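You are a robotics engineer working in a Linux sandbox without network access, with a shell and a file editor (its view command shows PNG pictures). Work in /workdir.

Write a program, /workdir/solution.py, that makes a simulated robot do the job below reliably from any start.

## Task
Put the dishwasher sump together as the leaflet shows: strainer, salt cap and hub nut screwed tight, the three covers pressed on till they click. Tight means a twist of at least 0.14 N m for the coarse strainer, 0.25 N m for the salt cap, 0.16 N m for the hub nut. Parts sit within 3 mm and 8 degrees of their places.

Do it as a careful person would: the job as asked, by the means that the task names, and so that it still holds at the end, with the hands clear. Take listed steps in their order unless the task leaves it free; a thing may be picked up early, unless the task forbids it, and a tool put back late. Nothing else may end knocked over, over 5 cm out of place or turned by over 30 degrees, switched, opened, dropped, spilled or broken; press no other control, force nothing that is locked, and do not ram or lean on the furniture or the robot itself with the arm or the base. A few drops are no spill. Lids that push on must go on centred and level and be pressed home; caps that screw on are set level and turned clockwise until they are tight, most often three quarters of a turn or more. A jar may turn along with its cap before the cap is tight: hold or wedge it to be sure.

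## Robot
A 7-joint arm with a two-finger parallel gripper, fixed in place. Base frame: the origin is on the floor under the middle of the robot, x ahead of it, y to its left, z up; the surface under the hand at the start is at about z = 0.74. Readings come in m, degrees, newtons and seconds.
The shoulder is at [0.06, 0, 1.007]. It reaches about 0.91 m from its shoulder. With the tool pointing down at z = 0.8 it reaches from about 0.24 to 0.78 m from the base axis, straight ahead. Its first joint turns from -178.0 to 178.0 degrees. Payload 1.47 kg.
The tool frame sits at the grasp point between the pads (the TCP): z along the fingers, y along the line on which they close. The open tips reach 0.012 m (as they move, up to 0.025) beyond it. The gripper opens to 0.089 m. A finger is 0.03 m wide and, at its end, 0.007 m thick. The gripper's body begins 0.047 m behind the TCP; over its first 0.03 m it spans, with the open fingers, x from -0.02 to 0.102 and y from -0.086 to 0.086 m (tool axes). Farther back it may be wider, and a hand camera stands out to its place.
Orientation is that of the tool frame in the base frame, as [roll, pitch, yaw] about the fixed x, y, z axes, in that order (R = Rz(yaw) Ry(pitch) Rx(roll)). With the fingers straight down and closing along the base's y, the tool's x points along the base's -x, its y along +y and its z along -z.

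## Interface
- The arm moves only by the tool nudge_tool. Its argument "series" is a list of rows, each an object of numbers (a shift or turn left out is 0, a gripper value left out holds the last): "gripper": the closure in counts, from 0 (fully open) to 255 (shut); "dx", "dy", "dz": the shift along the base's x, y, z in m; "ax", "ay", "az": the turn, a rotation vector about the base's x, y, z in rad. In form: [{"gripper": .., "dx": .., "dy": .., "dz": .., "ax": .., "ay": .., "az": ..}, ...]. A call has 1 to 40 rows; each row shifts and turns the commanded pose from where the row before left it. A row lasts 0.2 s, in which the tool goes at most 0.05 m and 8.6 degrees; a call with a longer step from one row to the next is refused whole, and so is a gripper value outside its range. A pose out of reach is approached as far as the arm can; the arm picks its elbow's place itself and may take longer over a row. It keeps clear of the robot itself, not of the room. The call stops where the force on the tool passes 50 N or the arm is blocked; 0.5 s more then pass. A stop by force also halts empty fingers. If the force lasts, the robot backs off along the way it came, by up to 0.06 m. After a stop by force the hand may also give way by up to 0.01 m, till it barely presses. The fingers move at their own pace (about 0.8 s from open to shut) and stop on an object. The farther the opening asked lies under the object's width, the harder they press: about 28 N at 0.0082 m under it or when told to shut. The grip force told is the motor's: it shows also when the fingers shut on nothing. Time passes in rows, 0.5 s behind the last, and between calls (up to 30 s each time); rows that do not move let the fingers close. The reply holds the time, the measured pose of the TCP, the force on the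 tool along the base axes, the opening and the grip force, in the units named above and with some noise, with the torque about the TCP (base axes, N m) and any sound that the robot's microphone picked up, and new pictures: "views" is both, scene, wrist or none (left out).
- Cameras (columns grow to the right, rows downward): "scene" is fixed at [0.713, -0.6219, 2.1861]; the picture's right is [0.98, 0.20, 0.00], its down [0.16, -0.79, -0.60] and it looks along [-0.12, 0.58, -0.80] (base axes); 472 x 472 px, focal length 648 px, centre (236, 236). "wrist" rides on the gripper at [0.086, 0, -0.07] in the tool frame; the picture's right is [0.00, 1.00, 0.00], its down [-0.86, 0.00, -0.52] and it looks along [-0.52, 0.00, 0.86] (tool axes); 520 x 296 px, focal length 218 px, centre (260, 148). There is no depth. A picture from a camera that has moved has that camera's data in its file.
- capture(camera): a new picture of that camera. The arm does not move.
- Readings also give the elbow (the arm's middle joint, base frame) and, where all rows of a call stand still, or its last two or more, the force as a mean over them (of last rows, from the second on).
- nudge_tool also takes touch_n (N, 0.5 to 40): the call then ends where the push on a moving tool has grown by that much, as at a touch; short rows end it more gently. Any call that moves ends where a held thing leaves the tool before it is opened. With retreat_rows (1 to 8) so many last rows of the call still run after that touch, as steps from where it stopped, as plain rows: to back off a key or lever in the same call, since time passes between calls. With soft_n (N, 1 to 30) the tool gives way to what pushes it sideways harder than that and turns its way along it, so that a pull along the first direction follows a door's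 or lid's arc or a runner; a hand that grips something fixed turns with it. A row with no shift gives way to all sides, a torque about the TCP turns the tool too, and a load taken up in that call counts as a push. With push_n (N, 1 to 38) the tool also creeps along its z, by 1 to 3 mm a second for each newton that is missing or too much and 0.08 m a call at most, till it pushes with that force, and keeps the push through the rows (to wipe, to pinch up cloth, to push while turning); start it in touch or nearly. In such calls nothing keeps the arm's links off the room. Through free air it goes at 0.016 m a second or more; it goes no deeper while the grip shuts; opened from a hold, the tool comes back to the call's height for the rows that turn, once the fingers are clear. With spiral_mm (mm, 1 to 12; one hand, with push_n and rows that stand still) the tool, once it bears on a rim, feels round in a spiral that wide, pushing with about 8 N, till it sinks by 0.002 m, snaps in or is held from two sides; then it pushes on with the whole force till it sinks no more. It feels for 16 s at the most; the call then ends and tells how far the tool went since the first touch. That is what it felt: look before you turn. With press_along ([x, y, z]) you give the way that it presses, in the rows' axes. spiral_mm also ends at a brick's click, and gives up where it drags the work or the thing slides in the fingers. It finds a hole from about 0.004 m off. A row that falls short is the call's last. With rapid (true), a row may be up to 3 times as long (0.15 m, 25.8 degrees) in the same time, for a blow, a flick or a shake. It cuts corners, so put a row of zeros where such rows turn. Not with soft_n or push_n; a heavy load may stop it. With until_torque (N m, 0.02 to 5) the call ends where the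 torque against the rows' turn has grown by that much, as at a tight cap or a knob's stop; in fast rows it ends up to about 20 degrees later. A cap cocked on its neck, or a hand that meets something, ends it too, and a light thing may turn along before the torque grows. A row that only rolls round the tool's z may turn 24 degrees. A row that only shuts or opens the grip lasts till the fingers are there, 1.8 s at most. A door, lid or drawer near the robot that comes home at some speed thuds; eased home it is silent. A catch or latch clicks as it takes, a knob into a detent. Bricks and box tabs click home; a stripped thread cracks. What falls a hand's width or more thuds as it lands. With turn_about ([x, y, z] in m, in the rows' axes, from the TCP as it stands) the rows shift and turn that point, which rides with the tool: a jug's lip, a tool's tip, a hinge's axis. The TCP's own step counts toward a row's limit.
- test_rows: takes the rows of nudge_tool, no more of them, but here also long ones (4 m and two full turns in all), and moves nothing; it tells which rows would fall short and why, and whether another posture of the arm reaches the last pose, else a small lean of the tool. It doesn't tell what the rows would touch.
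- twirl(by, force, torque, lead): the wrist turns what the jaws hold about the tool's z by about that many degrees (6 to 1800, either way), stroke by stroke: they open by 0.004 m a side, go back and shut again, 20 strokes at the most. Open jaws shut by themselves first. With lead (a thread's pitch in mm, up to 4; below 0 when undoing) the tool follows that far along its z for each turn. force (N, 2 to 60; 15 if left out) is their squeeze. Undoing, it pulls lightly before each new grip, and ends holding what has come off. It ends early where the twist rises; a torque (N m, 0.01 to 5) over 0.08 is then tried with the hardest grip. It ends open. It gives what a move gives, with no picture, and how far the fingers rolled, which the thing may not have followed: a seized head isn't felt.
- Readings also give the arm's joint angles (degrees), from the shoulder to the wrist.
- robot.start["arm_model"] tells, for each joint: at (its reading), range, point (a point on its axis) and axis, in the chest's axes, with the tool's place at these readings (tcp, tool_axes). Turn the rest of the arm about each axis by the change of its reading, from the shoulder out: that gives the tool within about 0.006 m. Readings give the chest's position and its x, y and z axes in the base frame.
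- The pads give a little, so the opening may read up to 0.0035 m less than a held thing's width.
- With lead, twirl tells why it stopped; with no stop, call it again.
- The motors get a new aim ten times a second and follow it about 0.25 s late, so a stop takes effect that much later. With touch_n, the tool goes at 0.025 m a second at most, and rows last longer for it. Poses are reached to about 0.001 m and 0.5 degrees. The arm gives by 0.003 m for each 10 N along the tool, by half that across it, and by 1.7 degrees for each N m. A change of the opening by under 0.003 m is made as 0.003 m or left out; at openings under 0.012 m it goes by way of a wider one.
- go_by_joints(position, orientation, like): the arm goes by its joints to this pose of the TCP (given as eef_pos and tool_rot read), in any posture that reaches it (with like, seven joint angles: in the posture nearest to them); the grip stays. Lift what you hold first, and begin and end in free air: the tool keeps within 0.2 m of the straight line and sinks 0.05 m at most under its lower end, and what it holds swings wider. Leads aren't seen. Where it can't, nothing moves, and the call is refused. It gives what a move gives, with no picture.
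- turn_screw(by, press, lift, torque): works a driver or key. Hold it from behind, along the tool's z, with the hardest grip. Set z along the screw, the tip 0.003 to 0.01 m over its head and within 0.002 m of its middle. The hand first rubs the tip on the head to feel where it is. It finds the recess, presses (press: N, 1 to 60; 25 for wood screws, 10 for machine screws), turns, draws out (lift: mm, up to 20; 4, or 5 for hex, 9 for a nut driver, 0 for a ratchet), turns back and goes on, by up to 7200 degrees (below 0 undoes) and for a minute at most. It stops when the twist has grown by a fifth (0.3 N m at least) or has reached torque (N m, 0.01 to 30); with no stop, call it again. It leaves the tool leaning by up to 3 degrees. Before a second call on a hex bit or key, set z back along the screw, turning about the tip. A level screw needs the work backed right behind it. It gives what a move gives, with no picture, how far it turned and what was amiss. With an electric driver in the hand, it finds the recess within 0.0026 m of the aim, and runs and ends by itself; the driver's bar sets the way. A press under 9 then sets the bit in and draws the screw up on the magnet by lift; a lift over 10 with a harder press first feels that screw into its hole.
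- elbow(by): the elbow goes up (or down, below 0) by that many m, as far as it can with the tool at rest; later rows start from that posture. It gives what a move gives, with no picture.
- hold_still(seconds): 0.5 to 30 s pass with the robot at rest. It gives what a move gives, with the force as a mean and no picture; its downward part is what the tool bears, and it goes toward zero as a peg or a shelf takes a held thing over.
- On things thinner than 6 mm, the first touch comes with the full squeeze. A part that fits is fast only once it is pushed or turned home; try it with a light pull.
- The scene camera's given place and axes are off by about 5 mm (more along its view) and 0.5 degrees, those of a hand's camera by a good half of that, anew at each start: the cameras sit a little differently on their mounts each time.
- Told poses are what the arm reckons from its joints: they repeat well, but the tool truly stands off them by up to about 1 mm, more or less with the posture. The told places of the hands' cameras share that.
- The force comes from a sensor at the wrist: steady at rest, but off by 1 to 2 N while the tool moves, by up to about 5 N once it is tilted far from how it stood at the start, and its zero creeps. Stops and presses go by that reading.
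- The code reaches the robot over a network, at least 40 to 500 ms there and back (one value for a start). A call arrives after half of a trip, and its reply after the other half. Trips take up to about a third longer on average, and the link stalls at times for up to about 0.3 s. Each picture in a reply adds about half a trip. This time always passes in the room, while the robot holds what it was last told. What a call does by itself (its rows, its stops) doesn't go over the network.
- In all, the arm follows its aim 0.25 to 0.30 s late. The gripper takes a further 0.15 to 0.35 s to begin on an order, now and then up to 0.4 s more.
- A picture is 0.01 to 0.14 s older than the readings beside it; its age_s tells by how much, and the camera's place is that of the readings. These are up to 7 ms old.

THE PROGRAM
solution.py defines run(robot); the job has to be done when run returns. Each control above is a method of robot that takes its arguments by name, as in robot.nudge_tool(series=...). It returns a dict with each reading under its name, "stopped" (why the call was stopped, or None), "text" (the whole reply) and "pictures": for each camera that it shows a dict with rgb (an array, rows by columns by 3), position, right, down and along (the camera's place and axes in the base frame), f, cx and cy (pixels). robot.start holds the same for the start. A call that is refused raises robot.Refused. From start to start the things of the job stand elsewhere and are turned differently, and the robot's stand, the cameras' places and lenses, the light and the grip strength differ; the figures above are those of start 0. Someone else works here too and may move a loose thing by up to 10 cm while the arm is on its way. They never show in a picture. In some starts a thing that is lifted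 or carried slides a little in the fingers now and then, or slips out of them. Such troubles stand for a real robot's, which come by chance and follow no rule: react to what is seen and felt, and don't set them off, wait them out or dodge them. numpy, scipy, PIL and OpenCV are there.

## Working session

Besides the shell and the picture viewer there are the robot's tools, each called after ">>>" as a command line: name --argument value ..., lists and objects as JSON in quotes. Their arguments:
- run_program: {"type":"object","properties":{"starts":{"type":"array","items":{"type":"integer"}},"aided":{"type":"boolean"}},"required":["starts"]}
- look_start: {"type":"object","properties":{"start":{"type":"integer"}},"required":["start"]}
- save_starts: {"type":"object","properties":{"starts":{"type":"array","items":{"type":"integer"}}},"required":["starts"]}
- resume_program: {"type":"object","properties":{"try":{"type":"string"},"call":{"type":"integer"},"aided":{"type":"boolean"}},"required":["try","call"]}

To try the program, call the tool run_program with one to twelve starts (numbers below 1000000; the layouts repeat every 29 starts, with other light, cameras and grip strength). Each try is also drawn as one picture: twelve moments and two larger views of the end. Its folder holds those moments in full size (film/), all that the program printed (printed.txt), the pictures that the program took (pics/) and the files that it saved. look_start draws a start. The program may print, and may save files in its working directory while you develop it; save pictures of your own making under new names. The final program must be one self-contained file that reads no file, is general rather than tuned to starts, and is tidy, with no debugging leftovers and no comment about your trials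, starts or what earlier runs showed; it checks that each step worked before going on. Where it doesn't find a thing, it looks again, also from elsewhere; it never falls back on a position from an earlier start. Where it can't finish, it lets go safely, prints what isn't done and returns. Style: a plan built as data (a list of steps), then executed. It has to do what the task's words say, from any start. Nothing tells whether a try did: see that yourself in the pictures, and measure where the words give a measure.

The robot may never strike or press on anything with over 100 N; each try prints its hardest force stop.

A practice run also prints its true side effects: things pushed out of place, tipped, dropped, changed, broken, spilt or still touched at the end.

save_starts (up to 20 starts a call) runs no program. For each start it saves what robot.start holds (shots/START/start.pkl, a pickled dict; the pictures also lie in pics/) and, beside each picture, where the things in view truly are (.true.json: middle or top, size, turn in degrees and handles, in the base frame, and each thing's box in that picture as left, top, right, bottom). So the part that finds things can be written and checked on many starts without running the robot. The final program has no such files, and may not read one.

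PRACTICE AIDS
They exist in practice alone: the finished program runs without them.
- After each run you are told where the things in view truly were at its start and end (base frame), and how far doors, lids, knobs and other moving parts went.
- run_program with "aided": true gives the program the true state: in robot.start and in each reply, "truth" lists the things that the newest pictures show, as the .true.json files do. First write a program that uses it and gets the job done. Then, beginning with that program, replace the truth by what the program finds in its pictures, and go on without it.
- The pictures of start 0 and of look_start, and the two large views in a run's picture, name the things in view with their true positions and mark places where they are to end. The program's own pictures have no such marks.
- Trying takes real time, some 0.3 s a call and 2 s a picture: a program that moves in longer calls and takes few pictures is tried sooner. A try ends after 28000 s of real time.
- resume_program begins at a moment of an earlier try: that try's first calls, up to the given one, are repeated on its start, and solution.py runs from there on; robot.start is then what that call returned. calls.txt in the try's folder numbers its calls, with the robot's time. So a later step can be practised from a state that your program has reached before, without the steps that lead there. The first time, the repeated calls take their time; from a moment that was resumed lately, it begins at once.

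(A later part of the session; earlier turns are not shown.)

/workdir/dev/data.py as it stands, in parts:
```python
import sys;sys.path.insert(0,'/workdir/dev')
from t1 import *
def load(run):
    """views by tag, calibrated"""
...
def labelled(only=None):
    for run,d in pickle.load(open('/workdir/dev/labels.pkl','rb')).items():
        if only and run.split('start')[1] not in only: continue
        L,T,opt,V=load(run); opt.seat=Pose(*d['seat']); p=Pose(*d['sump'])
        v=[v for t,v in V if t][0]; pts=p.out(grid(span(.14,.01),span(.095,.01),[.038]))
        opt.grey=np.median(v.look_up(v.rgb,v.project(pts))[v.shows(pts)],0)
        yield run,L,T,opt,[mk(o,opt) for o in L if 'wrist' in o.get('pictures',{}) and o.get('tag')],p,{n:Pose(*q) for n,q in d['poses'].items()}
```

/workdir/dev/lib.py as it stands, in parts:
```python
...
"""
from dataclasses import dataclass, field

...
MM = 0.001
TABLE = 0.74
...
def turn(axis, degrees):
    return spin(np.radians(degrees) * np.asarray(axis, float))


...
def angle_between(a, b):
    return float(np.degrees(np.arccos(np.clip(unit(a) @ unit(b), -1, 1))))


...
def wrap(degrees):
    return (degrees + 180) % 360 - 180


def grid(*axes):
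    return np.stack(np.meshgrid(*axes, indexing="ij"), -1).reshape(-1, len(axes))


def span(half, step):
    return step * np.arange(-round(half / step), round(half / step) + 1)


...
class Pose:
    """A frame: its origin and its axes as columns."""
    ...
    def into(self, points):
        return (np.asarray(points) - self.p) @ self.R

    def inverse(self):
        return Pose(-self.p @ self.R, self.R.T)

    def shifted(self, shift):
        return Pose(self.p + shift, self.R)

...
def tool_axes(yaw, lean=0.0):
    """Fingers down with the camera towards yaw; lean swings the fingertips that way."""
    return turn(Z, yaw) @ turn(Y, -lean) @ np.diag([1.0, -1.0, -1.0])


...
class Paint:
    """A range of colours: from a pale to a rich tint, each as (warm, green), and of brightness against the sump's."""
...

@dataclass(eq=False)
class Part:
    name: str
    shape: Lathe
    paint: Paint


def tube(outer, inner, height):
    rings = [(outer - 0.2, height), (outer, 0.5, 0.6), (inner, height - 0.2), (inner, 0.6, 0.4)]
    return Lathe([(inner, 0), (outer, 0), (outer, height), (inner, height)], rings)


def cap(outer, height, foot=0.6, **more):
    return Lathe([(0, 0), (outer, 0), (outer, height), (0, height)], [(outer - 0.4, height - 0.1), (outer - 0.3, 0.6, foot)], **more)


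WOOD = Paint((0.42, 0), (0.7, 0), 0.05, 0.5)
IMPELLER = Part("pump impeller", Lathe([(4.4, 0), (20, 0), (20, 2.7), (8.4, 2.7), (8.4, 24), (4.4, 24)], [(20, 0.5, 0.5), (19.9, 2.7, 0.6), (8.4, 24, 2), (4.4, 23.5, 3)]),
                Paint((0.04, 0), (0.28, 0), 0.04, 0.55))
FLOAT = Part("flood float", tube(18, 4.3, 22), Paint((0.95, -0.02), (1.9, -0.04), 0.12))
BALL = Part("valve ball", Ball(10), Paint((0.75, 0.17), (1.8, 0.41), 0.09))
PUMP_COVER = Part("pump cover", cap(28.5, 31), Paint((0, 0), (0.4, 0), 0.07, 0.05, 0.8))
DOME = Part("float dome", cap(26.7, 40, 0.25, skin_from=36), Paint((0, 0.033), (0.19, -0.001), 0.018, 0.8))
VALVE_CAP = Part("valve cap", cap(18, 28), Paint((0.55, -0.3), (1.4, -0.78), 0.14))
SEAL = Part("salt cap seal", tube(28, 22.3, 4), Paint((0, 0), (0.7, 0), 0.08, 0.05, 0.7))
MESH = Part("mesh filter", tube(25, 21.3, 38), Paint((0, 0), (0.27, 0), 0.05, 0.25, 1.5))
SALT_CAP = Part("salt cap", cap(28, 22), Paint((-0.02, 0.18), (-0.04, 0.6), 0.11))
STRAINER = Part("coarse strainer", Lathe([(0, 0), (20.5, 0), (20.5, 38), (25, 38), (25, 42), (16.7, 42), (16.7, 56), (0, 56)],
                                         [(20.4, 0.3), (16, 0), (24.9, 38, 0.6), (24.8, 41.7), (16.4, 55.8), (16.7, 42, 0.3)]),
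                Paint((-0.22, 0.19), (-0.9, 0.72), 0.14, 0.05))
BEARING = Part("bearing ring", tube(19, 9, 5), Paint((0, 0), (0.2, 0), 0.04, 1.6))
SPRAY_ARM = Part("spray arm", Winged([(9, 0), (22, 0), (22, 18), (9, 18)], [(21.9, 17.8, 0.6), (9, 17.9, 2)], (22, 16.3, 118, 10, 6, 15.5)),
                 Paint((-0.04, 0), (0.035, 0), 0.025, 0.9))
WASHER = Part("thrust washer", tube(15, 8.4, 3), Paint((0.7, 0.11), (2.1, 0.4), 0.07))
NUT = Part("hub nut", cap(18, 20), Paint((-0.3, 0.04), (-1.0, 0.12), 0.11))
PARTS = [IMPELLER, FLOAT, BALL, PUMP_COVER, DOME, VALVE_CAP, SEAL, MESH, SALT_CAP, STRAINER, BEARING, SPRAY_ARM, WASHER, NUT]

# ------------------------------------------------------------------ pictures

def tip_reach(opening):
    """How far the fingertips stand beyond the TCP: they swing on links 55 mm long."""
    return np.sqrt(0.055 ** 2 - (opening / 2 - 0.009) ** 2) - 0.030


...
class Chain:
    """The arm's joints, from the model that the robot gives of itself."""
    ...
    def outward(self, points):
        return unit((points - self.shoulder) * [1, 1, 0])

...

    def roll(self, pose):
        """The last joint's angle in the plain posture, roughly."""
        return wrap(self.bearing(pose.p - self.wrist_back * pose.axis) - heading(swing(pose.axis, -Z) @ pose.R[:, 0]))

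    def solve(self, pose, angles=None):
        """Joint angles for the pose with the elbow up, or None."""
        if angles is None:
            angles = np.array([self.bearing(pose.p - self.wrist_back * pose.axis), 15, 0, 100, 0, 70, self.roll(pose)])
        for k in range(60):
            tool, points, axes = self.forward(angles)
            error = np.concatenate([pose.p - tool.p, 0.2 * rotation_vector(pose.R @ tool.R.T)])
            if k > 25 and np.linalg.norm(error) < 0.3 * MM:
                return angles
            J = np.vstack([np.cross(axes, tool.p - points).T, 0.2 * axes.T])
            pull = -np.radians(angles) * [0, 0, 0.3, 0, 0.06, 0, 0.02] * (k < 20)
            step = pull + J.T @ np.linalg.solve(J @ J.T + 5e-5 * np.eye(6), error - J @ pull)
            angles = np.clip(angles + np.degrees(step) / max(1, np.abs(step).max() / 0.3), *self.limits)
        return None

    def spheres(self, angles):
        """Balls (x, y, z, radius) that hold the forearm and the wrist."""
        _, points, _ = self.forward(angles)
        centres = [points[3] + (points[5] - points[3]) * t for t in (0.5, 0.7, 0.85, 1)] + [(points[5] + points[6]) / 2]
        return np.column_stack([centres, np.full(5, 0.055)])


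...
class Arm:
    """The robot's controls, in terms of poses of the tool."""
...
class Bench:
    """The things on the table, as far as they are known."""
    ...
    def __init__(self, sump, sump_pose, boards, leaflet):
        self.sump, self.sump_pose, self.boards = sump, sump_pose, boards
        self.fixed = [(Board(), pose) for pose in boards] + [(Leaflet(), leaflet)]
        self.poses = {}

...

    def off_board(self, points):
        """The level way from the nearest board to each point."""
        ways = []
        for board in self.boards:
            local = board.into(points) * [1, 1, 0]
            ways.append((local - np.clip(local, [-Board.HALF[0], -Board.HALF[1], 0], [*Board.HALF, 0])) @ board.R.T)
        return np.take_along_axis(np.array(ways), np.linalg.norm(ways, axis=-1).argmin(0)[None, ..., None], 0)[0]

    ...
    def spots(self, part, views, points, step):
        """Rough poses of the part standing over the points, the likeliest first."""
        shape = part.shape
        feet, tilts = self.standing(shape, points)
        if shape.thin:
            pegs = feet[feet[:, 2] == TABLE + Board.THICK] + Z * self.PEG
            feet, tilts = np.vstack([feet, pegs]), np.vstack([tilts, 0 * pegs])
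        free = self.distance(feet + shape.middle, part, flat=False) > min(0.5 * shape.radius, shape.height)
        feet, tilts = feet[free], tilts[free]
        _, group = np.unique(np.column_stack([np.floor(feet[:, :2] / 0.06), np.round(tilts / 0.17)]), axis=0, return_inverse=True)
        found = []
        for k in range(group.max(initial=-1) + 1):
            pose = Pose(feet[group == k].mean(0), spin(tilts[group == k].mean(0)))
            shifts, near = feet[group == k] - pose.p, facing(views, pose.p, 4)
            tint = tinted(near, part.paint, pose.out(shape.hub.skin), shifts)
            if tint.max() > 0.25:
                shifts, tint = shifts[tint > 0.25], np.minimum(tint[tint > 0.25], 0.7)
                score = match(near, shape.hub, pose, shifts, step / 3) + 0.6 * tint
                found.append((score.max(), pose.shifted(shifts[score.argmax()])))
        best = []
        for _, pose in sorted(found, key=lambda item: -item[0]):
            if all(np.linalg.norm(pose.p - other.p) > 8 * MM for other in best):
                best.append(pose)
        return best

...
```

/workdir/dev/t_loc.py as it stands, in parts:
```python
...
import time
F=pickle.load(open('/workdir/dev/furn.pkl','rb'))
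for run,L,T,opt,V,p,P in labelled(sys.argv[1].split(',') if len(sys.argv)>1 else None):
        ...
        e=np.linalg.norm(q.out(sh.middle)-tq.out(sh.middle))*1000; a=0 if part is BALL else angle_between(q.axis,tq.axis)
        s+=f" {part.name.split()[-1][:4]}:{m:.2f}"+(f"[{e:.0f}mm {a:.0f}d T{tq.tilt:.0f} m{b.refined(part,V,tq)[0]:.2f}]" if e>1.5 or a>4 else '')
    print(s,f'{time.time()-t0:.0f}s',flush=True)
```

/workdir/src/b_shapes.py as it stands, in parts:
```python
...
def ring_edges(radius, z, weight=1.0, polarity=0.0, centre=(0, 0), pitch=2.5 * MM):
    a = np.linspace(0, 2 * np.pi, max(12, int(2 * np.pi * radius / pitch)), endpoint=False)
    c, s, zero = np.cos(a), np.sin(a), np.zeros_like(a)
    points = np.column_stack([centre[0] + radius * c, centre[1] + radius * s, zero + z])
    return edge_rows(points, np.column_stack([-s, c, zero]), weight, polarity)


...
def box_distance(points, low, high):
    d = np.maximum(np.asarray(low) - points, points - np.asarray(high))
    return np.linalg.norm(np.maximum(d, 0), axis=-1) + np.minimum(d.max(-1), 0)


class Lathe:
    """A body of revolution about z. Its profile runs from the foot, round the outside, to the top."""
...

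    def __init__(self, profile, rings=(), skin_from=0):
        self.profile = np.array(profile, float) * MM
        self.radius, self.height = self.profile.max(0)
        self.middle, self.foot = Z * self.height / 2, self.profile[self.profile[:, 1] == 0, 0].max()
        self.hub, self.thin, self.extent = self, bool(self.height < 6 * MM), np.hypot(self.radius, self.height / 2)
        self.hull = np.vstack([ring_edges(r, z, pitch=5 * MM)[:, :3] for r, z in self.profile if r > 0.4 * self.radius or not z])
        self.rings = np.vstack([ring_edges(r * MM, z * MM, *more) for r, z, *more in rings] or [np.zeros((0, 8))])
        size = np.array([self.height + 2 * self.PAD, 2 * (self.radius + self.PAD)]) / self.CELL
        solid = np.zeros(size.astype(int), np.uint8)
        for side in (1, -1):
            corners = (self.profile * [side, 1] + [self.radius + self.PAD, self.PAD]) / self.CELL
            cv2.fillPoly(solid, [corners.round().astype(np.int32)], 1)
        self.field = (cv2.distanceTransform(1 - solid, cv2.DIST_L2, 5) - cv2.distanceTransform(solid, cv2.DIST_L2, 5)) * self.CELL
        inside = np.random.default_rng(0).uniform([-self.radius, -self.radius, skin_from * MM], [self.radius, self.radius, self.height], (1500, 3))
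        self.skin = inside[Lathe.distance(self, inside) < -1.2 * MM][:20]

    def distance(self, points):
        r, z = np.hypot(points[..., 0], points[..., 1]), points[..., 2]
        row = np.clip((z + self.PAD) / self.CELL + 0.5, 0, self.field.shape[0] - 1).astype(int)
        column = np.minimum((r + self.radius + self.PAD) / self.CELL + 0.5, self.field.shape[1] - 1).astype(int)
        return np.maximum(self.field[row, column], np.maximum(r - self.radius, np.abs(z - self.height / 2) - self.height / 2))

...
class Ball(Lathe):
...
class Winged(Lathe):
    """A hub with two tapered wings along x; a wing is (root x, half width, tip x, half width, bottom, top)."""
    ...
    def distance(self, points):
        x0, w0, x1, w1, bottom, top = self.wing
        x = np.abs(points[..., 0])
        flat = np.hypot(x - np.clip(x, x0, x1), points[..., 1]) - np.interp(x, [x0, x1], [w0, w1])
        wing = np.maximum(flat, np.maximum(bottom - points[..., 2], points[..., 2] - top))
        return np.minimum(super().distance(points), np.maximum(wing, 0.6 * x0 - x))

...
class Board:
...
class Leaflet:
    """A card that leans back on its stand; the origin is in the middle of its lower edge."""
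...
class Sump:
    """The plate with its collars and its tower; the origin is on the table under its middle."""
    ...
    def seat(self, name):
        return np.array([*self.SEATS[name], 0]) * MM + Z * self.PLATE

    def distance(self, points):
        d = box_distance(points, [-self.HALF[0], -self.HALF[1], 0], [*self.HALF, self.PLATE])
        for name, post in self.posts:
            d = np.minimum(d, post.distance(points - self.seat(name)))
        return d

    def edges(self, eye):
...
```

View /workdir/v/a.png

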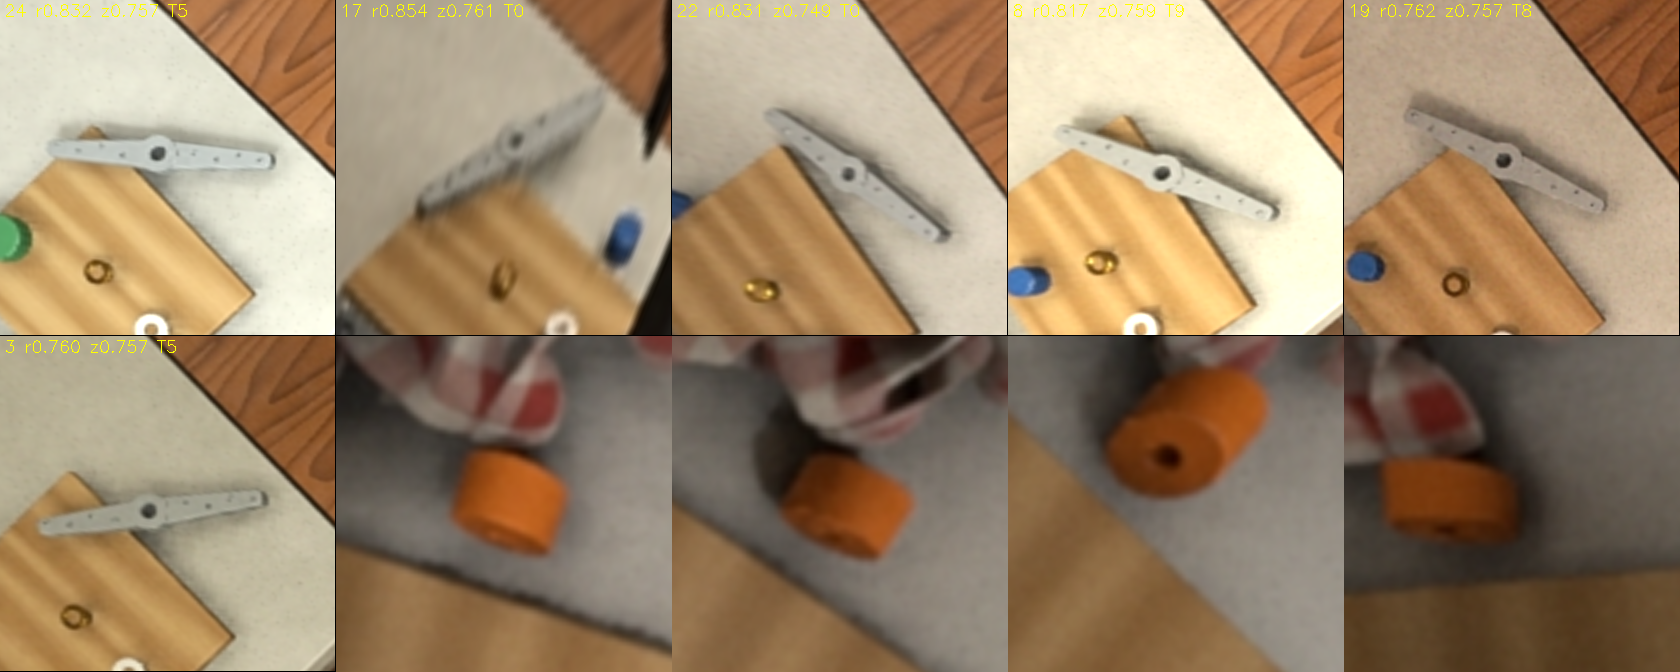

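```bash
cd /workdir && cat > dev/build.py <<'E'
"""python dev/build.py [final] [extra files]: '#DEV ' lines are live in dev builds and dropped in final ones."""
import sys,glob,os,re
os.chdir('/workdir')
final='final' in sys.argv
src=''.join(open(f).read() for f in sorted(glob.glob('src/*.py')))
if final: src=''.join(l for l in src.splitlines(True) if not l.lstrip().startswith('#DEV '))
else: src=src.replace('#DEV ','')+open('dev/trace.py').read()
if not final: open('dev/lib.py','w').write(src)
for extra in sys.argv[1:]:
    if extra!='final': src+='\n'+open(extra).read()
open('solution.py','w').write(src.rstrip('\n')+'\n')
compile(src,'solution.py','exec')
E
cat > dev/trace.py <<'E'

_LINES=[]; _REC=[None]
def trace(*a):
    with np.printoptions(suppress=True,precision=1,linewidth=200):
        n=len(_REC[0].log)-1 if _REC[0] else 0
        _LINES.append(f'[{n}] '+' '.join(f'{x:.2f}' if isinstance(x,(float,np.floating)) else str(x) for x in a))
def keep(kind,**k):
    if _REC[0]: _REC[0].kept.append((len(_REC[0].log)-1,kind,{a:((b.p,b.R) if isinstance(b,Pose) else b) for a,b in k.items()}))
E
cat > dev/rec.py <<'E'

import pickle as _pk, time as _tm, traceback as _tb
class _Rec:
    def __init__(s,r): s._r=r; s.start=r.start; s.Refused=r.Refused; s.log=[('start',{},r.start)]; s.tag=''; s.kept=[]; _REC[0]=s
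    def __getattr__(s,n):
        f=getattr(s._r,n)
        def g(**k):
            try: o=f(**k)
            except s.Refused as e:
                trace('   REFUSED',n,e); raise
            o['tag']=s.tag; s.log.append((n,k,o))
            known=('clock','eef_pos','tool_rot','contact_force','ft_torque','gripper_width','grasp_force','joint','elbow','chest','mean force')
            extra=[l for l in o['text'].splitlines() if not l.startswith(known) and 'picture' not in l]
            opts={a:b for a,b in k.items() if a not in('series','position','orientation','like','views','press_along')}
            if 'eef_pos' in o and (extra or opts or o['stopped']):
                trace('   ',n,opts,'->',np.array(o['eef_pos'])*1000,'F',o.get('mean force',o['contact_force']),'Tz',o['ft_torque'][2],'w',o['gripper_width']*1000,o['grasp_force'],extra)
            return o
        return g
_run=run
def run(robot):
    robot=_Rec(robot); t0=_tm.time(); c0=_tm.process_time()
    try: _run(robot)
    except Exception: trace(_tb.format_exc()); raise
    finally:
        trace('wall',_tm.time()-t0,'cpu',_tm.process_time()-c0,'pics',sum('wrist' in o.get('pictures',{}) for _,_,o in robot.log))
        open('log.txt','w').write('\n'.join(_LINES)+'\n'); _pk.dump(robot.log,open('log.pkl','wb')); _pk.dump(robot.kept,open('kept.pkl','wb'))
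E
python - <<'E'
s=open('src/c_parts.py').read()
a=s.index('@dataclass(eq=False)\nclass Part'); b=s.index('def tube')
s=s[:a]+'''@dataclass(eq=False)
class Part:
    """Its bands are where the fingers may take it, as (radius, from z, to z); they close by squeeze under its width."""
    name: str
    shape: Lathe
    paint: Paint
    bands: list
    squeeze: float = 10


'''+s[b:]
a=s.index('WOOD = ')
s=s[:a]+'''WOOD = Paint((0.42, 0), (0.7, 0), 0.05, 0.5)
IMPELLER = Part("pump impeller",
                Lathe([(4.4, 0), (20, 0), (20, 2.7), (8.4, 2.7), (8.4, 24), (4.4, 24)],
                      [(20, 0.5, 0.5), (19.9, 2.7, 0.6), (8.4, 24, 2), (4.4, 23.5, 3)], vanes=(19.5, 13)),
                Paint((0.04, 0), (0.28, 0), 0.04, 0.55), [(8.4, 13, 24)])
FLOAT = Part("flood float", tube(18, 4.3, 22), Paint((0.95, -0.02), (1.9, -0.04), 0.12), [(18, 0, 22)])
BALL = Part("valve ball", Ball(10), Paint((0.75, 0.17), (1.8, 0.41), 0.09), [(10, 9, 11)])
PUMP_COVER = Part("pump cover", cap(28.5, 31), Paint((0, 0), (0.4, 0), 0.07, 0.05, 0.8), [(28.5, 0, 31)])
DOME = Part("float dome", cap(26.7, 40, 0.25, skin_from=36), Paint((0, 0.033), (0.19, -0.001), 0.018, 0.8), [(26.5, 8, 40)])
VALVE_CAP = Part("valve cap", cap(18, 28), Paint((0.55, -0.3), (1.4, -0.78), 0.14), [(18, 0, 28)])
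SEAL = Part("salt cap seal", tube(28, 22.3, 4), Paint((0, 0), (0.7, 0), 0.08, 0.05, 0.7), [(28, 0, 4)], squeeze=3)
MESH = Part("mesh filter", tube(25, 21.3, 38), Paint((0, 0), (0.27, 0), 0.05, 0.25, 1.5), [(25, 8, 38)])
SALT_CAP = Part("salt cap", cap(28, 22), Paint((-0.02, 0.18), (-0.04, 0.6), 0.11), [(28, 0, 22)])
STRAINER = Part("coarse strainer",
                Lathe([(0, 0), (20.5, 0), (20.5, 38), (25, 38), (25, 42), (16.7, 42), (16.7, 56), (0, 56)],
                      [(20.4, 0.3), (16, 0), (24.9, 38, 0.6), (24.8, 41.7), (16.4, 55.8), (16.7, 42, 0.3)]),
                Paint((-0.22, 0.19), (-0.9, 0.72), 0.14, 0.05), [(16.7, 42, 56), (20.5, 0, 38)])
BEARING = Part("bearing ring", tube(19, 9, 5), Paint((0, 0), (0.2, 0), 0.04, 1.6), [(19, 0, 5)])
SPRAY_ARM = Part("spray arm", Winged([(9, 0), (22, 0), (22, 18), (9, 18)], [(21.9, 17.8, 0.6), (9, 17.9, 2)], (22, 16.3, 118, 10, 6, 15.5)),
                 Paint((-0.04, 0), (0.035, 0), 0.025, 0.9), [(22, 0, 18)])
WASHER = Part("thrust washer", tube(15, 8.4, 3), Paint((0.7, 0.11), (2.1, 0.4), 0.07), [(15, 0, 3)])
NUT = Part("hub nut", cap(18, 20), Paint((-0.3, 0.04), (-1.0, 0.12), 0.11), [(18, 0, 20)])
#DEV PARTS = [IMPELLER, FLOAT, BALL, PUMP_COVER, DOME, VALVE_CAP, SEAL, MESH, SALT_CAP, STRAINER, BEARING, SPRAY_ARM, WASHER, NUT]
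'''
open('src/c_parts.py','w').write(s)

s=open('src/b_shapes.py').read()
s=s.replace("def __init__(self, profile, rings=(), skin_from=0):","def __init__(self, profile, rings=(), skin_from=0, vanes=None):")
s=s.replace('''        self.hull = np.vstack([ring_edges(r, z, pitch=5 * MM)[:, :3] for r, z in self.profile if r > 0.4 * self.radius or not z])
''','''        rims = np.vstack([self.profile, np.reshape(vanes or (), (-1, 2)) * MM])
        self.hull = np.vstack([ring_edges(r, z, pitch=4 * MM)[:, :3] for r, z in rims if r > 0.4 * self.radius or not z])
''')
open('src/b_shapes.py','w').write(s)

s=open('src/e_arm.py').read()
a=s.index('    def roll(self'); b=s.index('    def solve')
s=s[:a]+'''    def roll(self, p, R):
        """The last joint's angle in the plain posture, roughly."""
        x, z = R[..., 0], R[..., 2]
        level, out = x + x[..., 2:] / np.maximum(1 - z[..., 2:], 1e-6) * (z - Z), self.outward(p - self.wrist_back * z)
        return wrap(np.degrees(np.arctan2(out[..., 1], out[..., 0]) - np.arctan2(level[..., 1], level[..., 0])))

'''+s[b:]
s=s.replace("self.roll(pose)])","self.roll(pose.p, pose.R)])")
open('src/e_arm.py','w').write(s)

s=open('src/g_world.py').read()
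a=s.index('    def distance'); b=s.index('    def off_board')
s=s[:a]+'''    def to_surfaces(self, points):
        """How far the points are from the table, the boards and the sump."""
        d = np.minimum(points[..., 2] - TABLE, self.sump.distance(self.sump_pose.into(points)))
        for pose in self.boards:
            d = np.minimum(d, Board().distance(pose.into(points)))
        return d

    def to_things(self, points, but=None):
        """How far the points are from the leaflet and from all parts but one."""
        d = Leaflet().distance(self.leaflet.into(points)) - 3 * MM
        low, high = points.reshape(-1, 3).min(0), points.reshape(-1, 3).max(0)
        for part, pose in self.poses.items():
            if part is not but and box_distance(pose.out(part.shape.middle), low, high) < part.shape.extent + 0.08:
                d = np.minimum(d, part.shape.distance(pose.into(points)))
        return d

    def room(self, balls, but=None):
        """The least gap between the balls (x, y, z, radius) and anything."""
        return (np.minimum(self.to_surfaces(balls[..., :3]), self.to_things(balls[..., :3], but)) - balls[..., 3]).min(-1)

'''+s[b:]
s=s.replace('''        self.sump, self.sump_pose, self.boards = sump, sump_pose, boards
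        self.fixed = [(Board(), pose) for pose in boards] + [(Leaflet(), leaflet)]
''','''        self.sump, self.sump_pose, self.boards, self.leaflet = sump, sump_pose, boards, leaflet
''')
s=s.replace('''        free = self.distance(feet + shape.middle, part, flat=False) > min(0.5 * shape.radius, shape.height)
''','''        middles = feet + shape.middle
        free = np.minimum(self.to_things(middles, part), self.sump.distance(self.sump_pose.into(middles))) > min(0.5 * shape.radius, shape.height)
''')
open('src/g_world.py','w').write(s)
s=open('src/b_shapes.py').read()
s=s.replace('''        for name, post in self.posts:
            d = np.minimum(d, post.distance(points - self.seat(name)))
        return d
''','''        near = d < 0.15
        close = points[near]
        d[near] = np.min([d[near]] + [post.distance(close - self.seat(name)) for name, post in self.posts], 0)
        return d
''')
open('src/b_shapes.py','w').write(s)
E
cat > src/h_grips.py <<'E'

# ------------------------------------------------------------------ choosing grips

def hand_balls(opening):
    """Balls (x, y, z, radius) that outline the hand, in the tool frame."""
    tip, half = tip_reach(opening) / MM, opening / 2 / MM
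    finger = [(x, half + y, tip + z, 0) for z, thick in ((0, 7), (-6, 8.5), (-14, 10.5), (-28, 12), (-44, 14))
              for y in (0, thick) for x in (-15, -7.5, 0, 7.5, 15)]
    side = np.array(finger + [(0, half + 11, tip - 56, 17), (0, 0.7 * half + 35, -68, 20), (0, 28, -67, 20), (0, 22, -100, 34)])
    middle = [(0, 0, -67, 20), (0, 0, -135, 48), (0, 0, -175, 45), (0, 0, -215, 45), (92, 0, -82, 24), (60, 0, -108, 20), (-45, 0, -105, 27)]
    return np.vstack([side, side * [1, -1, 1, 1], middle]) * MM


def placed(balls, p, R):
    """The balls in each of the frames with origins p and axes R."""
    centres = balls[:, :3] @ np.swapaxes(R, -1, -2) + p[..., None, :]
    return np.concatenate([centres, np.broadcast_to(balls[:, 3:], centres.shape[:-1] + (1,))], -1)


@dataclass
class Hold:
    """A way to hold a part: its pose in the tool frame, its width there, and how poor a way it is."""
    pose: Pose
    width: float
    cost: float = 0.0


@dataclass
class Reach:
    """Where the tool is, and how far open, to take a part or let it go."""
    tool: Pose
    opening: float
    cost: float


@cache
def holds_of(part):
    """The ways to hold the part with the fingers closing across its axis, the best first."""
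    found = []
    for band in part.bands:
        radius, low, high = np.multiply(band, MM)
        tip, line = tip_reach(2 * radius), np.linspace(low, high, 25)[:, None] * Z
        body = hand_balls(2 * radius)
        body = body[body[:, 3] > 0]
        for pitch, depth, aside in grid(span(180, 7.5)[1:], [-4, -1, 1, 2.5, 4, 6, 8, 11, 14], span(12, 4)):
            R = turn(Y, pitch) @ tool_axes(0)
            pose = Pose(np.array([aside * MM, 0, tip - depth * MM]) - R[:, 2] * (low + high) / 2, R)
            x, _, z = pose.out(line).T
            pressed = np.clip((tip - z) / (4 * MM), 0, 1) * (z > tip - 30 * MM) * np.clip((14 * MM - abs(x)) / (3 * MM), 0, 1)
            share = min(1.0, pressed.mean() * (high - low) / min(high - low, 18 * MM))
            hx, hy, hz = pose.out(part.shape.hub.hull).T
            in_the_way = ((abs(hy) > radius + 0.4 * MM) & (abs(hx) < 16 * MM) & (hz < tip + 1.2 * MM)).any()
            if share > 0.3 and not in_the_way and (part.shape.distance(pose.into(body[:, :3])) - body[:, 3]).min() > 5 * MM:
                off_centre = pressed @ x / pressed.sum() / (9 * MM)
                found.append(Hold(pose, 2 * radius, min(abs(pitch), 60) ** 2 / 1200 + abs(pitch) / 60 + 4 * (1 - share) ** 2 + off_centre ** 2))
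    return sorted(found, key=lambda hold: hold.cost)


class Planner:
    """Finds holds with which the arm reaches a part both where it lies and where it is to go."""

    def __init__(self, chain, bench):
        self.chain, self.bench = chain, bench

    @staticmethod
    def as_it_lies(part, pose):
        """The part's pose turned about its own axis in all ways that the fingers can take, as (cost, pose).
        Fingers that close askew on the spray arm's hub turn it a little."""
        if part.shape.hub is part.shape:
            return [(0.0, pose @ Pose(np.zeros(3), turn(Z, yaw))) for yaw in span(180, 7.5)[1:]]
        return [(abs(skew) / 20 + max(0, abs(skew) - 10) / 4, pose @ Pose(np.zeros(3), turn(Z, yaw + skew))) for yaw in (0, 180) for skew in span(45, 5)]

    def reach(self, part, hold, rests, lying=None, limit=np.inf):
        """The best Reach for the hold on the part in one of the rests, which are (cost, pose); or None."""
        back = hold.pose.inverse()
        cost, R = np.array([cost for cost, _ in rests]), np.array([pose.R for _, pose in rests])
        p, R = np.array([pose.p for _, pose in rests]) + R @ back.p, R @ back.R
        slack, roll = self.chain.slack(p, R[..., 2]), abs(self.chain.roll(p, R))
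        cost = cost + (roll / 130) ** 2 + np.clip(1 - slack / 0.015, 0, 1) + np.clip(R[:, 2, 2] + 0.7, 0, 1) * 6
        keep = (slack > 0) & (roll < 145) & (R[:, 2, 2] < -0.35) & (cost < limit)
        if not keep.any():
            return None
        p, R, cost = p[keep], R[keep], cost[keep]
        winged = lying is not None and part.shape.hub is not part.shape
        found = []
        for spare, extra in ((0.044, 0.0), (0.014, 0.1)) if winged else ((0.014, 0.0), (0.007, 0.7)):
            opening = min(hold.width + spare, Arm.FULL)
            shut, wide = hand_balls(hold.width), hand_balls(opening)
            balls = placed(np.vstack([shut, wide] + [wide - [0, 0, back, 0] for back in (0.015, 0.04)]), p, R)
            surfaces = (self.bench.to_surfaces(balls[..., :3]) - np.where(balls[..., 3] > 0, balls[..., 3] + 4 * MM, 0)).min(1)
            things = (self.bench.to_things(balls[..., :3], part) - balls[..., 3]).min(1)
            if winged:
                things = np.minimum(things, (part.shape.distance(lying.into(balls[:, len(shut):, :3])) - balls[:, len(shut):, 3]).min(1) + 3 * MM)
            total = cost + extra + 2 * np.clip(1 - surfaces / (4 * MM), 0, 1) ** 2 + 3 * np.clip(1 - things / (12 * MM), 0, 1) ** 2
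            found += [Reach(Pose(p[k], R[k]), opening, total[k]) for k in np.flatnonzero((surfaces > 0.5 * MM) & (things > MM) & (total < limit))]
        for reach in sorted(found, key=lambda reach: reach.cost)[:4]:
            angles = self.chain.solve(reach.tool)
            if angles is not None and self.bench.room(self.chain.spheres(angles), part) > 0.01:
                return reach
        return None

    def transfer(self, part, pose, rests):
        """The best way to take the part from its pose to one of the rests, as (Hold, Reach), or None."""
        best, limit, lies = None, np.inf, self.as_it_lies(part, pose)
        for hold in holds_of(part):
            take = hold.cost < limit and self.reach(part, hold, lies, pose, limit - hold.cost)
            give = take and self.reach(part, hold, rests, None, limit - hold.cost - take.cost)
            if give:
                best, limit = (hold, take), hold.cost + take.cost + give.cost - 0.1
        return best
E
sed -i 's/^from dataclasses import dataclass, field/from dataclasses import dataclass, field\nfrom functools import cache/' src/a_head.py
python dev/build.py; cat > dev/t_plan.py <<'E'
import sys;sys.path.insert(0,'/workdir/dev')
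from data import *
import time
F=pickle.load(open('/workdir/dev/furn.pkl','rb'))
SEAT=dict(zip(PARTS,[('pump',0),('float',0),('valve',3),('pump',0),('float',0),('valve',0),('salt',3),('filter',0),('salt',4),('filter',0),('tower',63.5),('tower',68.5),('tower',89),('tower',92)]))
t0=time.time(); print([len(holds_of(p)) for p in PARTS],time.time()-t0)
for run,L,T,opt,V,p,P in labelled(sys.argv[1].split(',') if len(sys.argv)>1 else None):
    f=[Pose(*a) for a in F[run]]; b=Bench(Sump(),p,f[:2],f[2]); t0=time.time(); s=run[4:]
    b.poses={q:P[q.name] for q in PARTS}; pl=Planner(Chain(L[0]),b)
    for part in PARTS:
        home=b.seat(SEAT[part][0]).shifted(Z*SEAT[part][1]*MM)
        r=pl.transfer(part,b.poses[part],[(0,home@Pose(np.zeros(3),turn(Z,y))) for y in (span(180,7.5)[1:] if part is not SPRAY_ARM else (0,180))])
        s+=f" {part.name.split()[-1][:4]}:"+('NONE' if r is None else f"{angle_between(r[0].pose.axis,-Z):.0f}/{r[0].cost+r[1].cost:.1f}")
        b.poses[part]=home
    print(s,f'{time.time()-t0:.0f}s',flush=True)
E
(python dev/t_plan.py 10,2,30,34,36,37 > /tmp/o1 2>&1 &  python dev/t_plan.py 41,42,47,49,54,57 > /tmp/o2 2>&1; wait); cat /tmp/o1 /tmp/o2
```

```text
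[119, 2346, 2016, 2540, 2469, 2536, 2016, 2509, 2346, 1403, 2086, 1147, 2016, 2312] 3.1414427757263184
start10 impe:0/0.4 floa:0/0.5 ball:0/0.6 cove:0/0.0 dome:0/0.0 cap:0/0.0 seal:0/0.6 filt:0/0.0 cap:0/0.8 stra:0/0.5 ring:0/0.0 arm:8/1.2 wash:0/0.6 nut:30/2.3 23s
start2 impe:0/0.4 floa:0/0.5 ball:0/0.6 cove:0/0.0 dome:0/0.0 cap:0/0.0 seal:0/0.6 filt:0/0.0 cap:0/0.8 stra:0/0.5 ring:0/0.0 arm:8/1.2 wash:0/0.6 nut:0/0.5 24s
start30 impe:0/0.4 floa:0/0.5 ball:0/0.6 cove:0/0.0 dome:8/0.2 cap:0/0.0 seal:0/0.6 filt:0/0.0 cap:38/3.8 stra:0/0.5 ring:8/0.2 arm:45/5.6 wash:NONE nut:30/2.3 21s
start34 impe:0/0.4 floa:0/1.3 ball:0/1.6 cove:0/0.0 dome:0/0.0 cap:0/0.0 seal:0/0.6 filt:0/0.0 cap:0/0.8 stra:0/0.5 ring:0/0.0 arm:15/1.6 wash:0/0.6 nut:23/1.3 31s
start36 impe:0/0.4 floa:0/0.5 ball:0/0.8 cove:0/0.0 dome:0/0.0 cap:0/0.0 seal:0/0.6 filt:0/0.0 cap:0/0.8 stra:NONE ring:0/0.0 arm:15/2.1 wash:0/0.6 nut:0/0.5 31s
start37 impe:0/0.4 floa:NONE ball:0/0.6 cove:0/0.0 dome:0/0.0 cap:0/0.0 seal:0/0.6 filt:0/0.0 cap:0/0.8 stra:0/0.5 ring:0/0.0 arm:45/11.2 wash:0/1.4 nut:8/0.6 27s
[119, 2346, 2016, 2540, 2469, 2536, 2016, 2509, 2346, 1403, 2086, 1147, 2016, 2312] 3.165590524673462
start41 impe:0/0.4 floa:0/0.6 ball:0/0.6 cove:0/0.0 dome:8/0.2 cap:0/0.0 seal:0/0.6 filt:0/0.0 cap:0/0.8 stra:NONE ring:0/0.0 arm:38/4.8 wash:0/0.6 nut:0/0.5 33s
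start42 impe:0/0.4 floa:0/0.5 ball:0/0.6 cove:0/0.0 dome:0/0.0 cap:0/0.0 seal:0/0.6 filt:0/0.0 cap:0/0.8 stra:8/0.7 ring:0/0.1 arm:8/2.2 wash:0/0.6 nut:15/1.2 24s
start47 impe:0/0.4 floa:0/0.7 ball:0/0.6 cove:0/0.0 dome:0/0.0 cap:0/0.0 seal:0/0.6 filt:15/0.5 cap:0/0.8 stra:45/3.7 ring:0/0.0 arm:15/1.6 wash:0/0.6 nut:23/1.6 25s
start49 impe:23/2.8 floa:0/0.5 ball:0/0.6 cove:0/0.0 dome:0/0.0 cap:0/0.0 seal:0/0.6 filt:0/0.0 cap:0/0.8 stra:0/0.5 ring:0/0.0 arm:23/2.2 wash:0/0.6 nut:30/2.3 24s
start54 impe:0/0.4 floa:0/0.5 ball:0/0.6 cove:0/0.0 dome:8/0.2 cap:0/0.0 seal:0/0.6 filt:0/0.0 cap:0/0.8 stra:0/0.5 ring:0/0.0 arm:8/1.3 wash:0/0.6 nut:23/1.6 24s
start57 impe:0/0.4 floa:0/0.6 ball:0/0.6 cove:0/0.0 dome:0/0.0 cap:0/0.0 seal:0/0.6 filt:0/0.0 cap:8/1.0 stra:0/0.5 ring:0/0.0 arm:38/4.3 wash:0/0.6 nut:52/3.4 22s
```

```bash
cd /workdir && wc -l src/*.py dev/*.py && cat src/a_head.py
```

```text
   118 src/a_head.py
   191 src/b_shapes.py
    61 src/c_parts.py
   206 src/d_vision.py
   154 src/e_arm.py
    57 src/f_bench.py
   126 src/g_world.py
   110 src/h_grips.py
    50 dev/ba.py
    63 dev/base0.py
    12 dev/build.py
    29 dev/col.py
    14 dev/col2.py
     8 dev/col3.py
    40 dev/collect.py
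    46 dev/data.py
  1031 dev/lib.py
    28 dev/meas.py
    13 dev/prep.py
    33 dev/prof.py
    26 dev/rec.py
     8 dev/s1.py
    15 dev/s2.py
    16 dev/s3.py
    17 dev/t1.py
    13 dev/t_furn.py
    17 dev/t_ik.py
    14 dev/t_loc.py
    15 dev/t_plan.py
    25 dev/t_sump.py
     8 dev/trace.py
    12 dev/vw.py
  2576 total
"""Assembles the dishwasher sump in the order of its leaflet.

The hand camera is calibrated on the sump, and each part is found by fitting its outline to the
pictures. It is then gripped, measured in the hand, set in by touch, fastened and checked.
Lengths are in m and angles in degrees; tables of shapes are in mm.
"""
from dataclasses import dataclass, field
from functools import cache

import cv2
import numpy as np
from scipy import ndimage
from scipy.spatial import ConvexHull
from scipy.spatial.transform import Rotation

MM = 0.001
TABLE = 0.74
X, Y, Z = np.eye(3)


class Setback(Exception):
    """A step did not work out, and may be tried again."""


class Stuck(Exception):
    """The job cannot be finished."""


# ------------------------------------------------------------------ geometry

def unit(v):
    return v / np.maximum(np.linalg.norm(v, axis=-1, keepdims=True), 1e-12)


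def spin(vector):
    """The rotation matrix of a rotation vector in rad."""
    return cv2.Rodrigues(np.asarray(vector, float))[0]


def turn(axis, degrees):
    return spin(np.radians(degrees) * np.asarray(axis, float))


def rotation_vector(matrix):
    return Rotation.from_matrix(matrix).as_rotvec()


def angle_between(a, b):
    return float(np.degrees(np.arccos(np.clip(unit(a) @ unit(b), -1, 1))))


def swing(a, b):
    """The shortest rotation that takes direction a to direction b."""
    axis = np.cross(a, b)
    if np.linalg.norm(axis) < 1e-9:
        axis = np.cross(a, X if abs(a[0]) < 0.9 else Y)
    return turn(unit(axis), angle_between(a, b))


def heading(v):
    return float(np.degrees(np.arctan2(v[1], v[0])))


def wrap(degrees):
    return (degrees + 180) % 360 - 180


def grid(*axes):
    return np.stack(np.meshgrid(*axes, indexing="ij"), -1).reshape(-1, len(axes))


def span(half, step):
    return step * np.arange(-round(half / step), round(half / step) + 1)


def flat_grid(half, step):
    return grid(span(half, step), span(half, step), [0.0])


@dataclass
class Pose:
    """A frame: its origin and its axes as columns."""
    p: np.ndarray
    R: np.ndarray = field(default_factory=lambda: np.eye(3))

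    def __matmul__(self, other):
        return Pose(self.out(other.p), self.R @ other.R)

    def out(self, points):
        return np.asarray(points) @ self.R.T + self.p

    def into(self, points):
        return (np.asarray(points) - self.p) @ self.R

    def inverse(self):
        return Pose(-self.p @ self.R, self.R.T)

    def shifted(self, shift):
        return Pose(self.p + shift, self.R)

    @property
    def axis(self):
        return self.R[:, 2]

    @property
    def tilt(self):
        return angle_between(self.axis, Z)


def twist_between(a, b):
    """The angle by which two poses differ."""
    return float(np.degrees(np.linalg.norm(rotation_vector(a.R @ b.R.T))))


def tool_axes(yaw, lean=0.0):
    """Fingers down with the camera towards yaw; lean swings the fingertips that way."""
    return turn(Z, yaw) @ turn(Y, -lean) @ np.diag([1.0, -1.0, -1.0])
```

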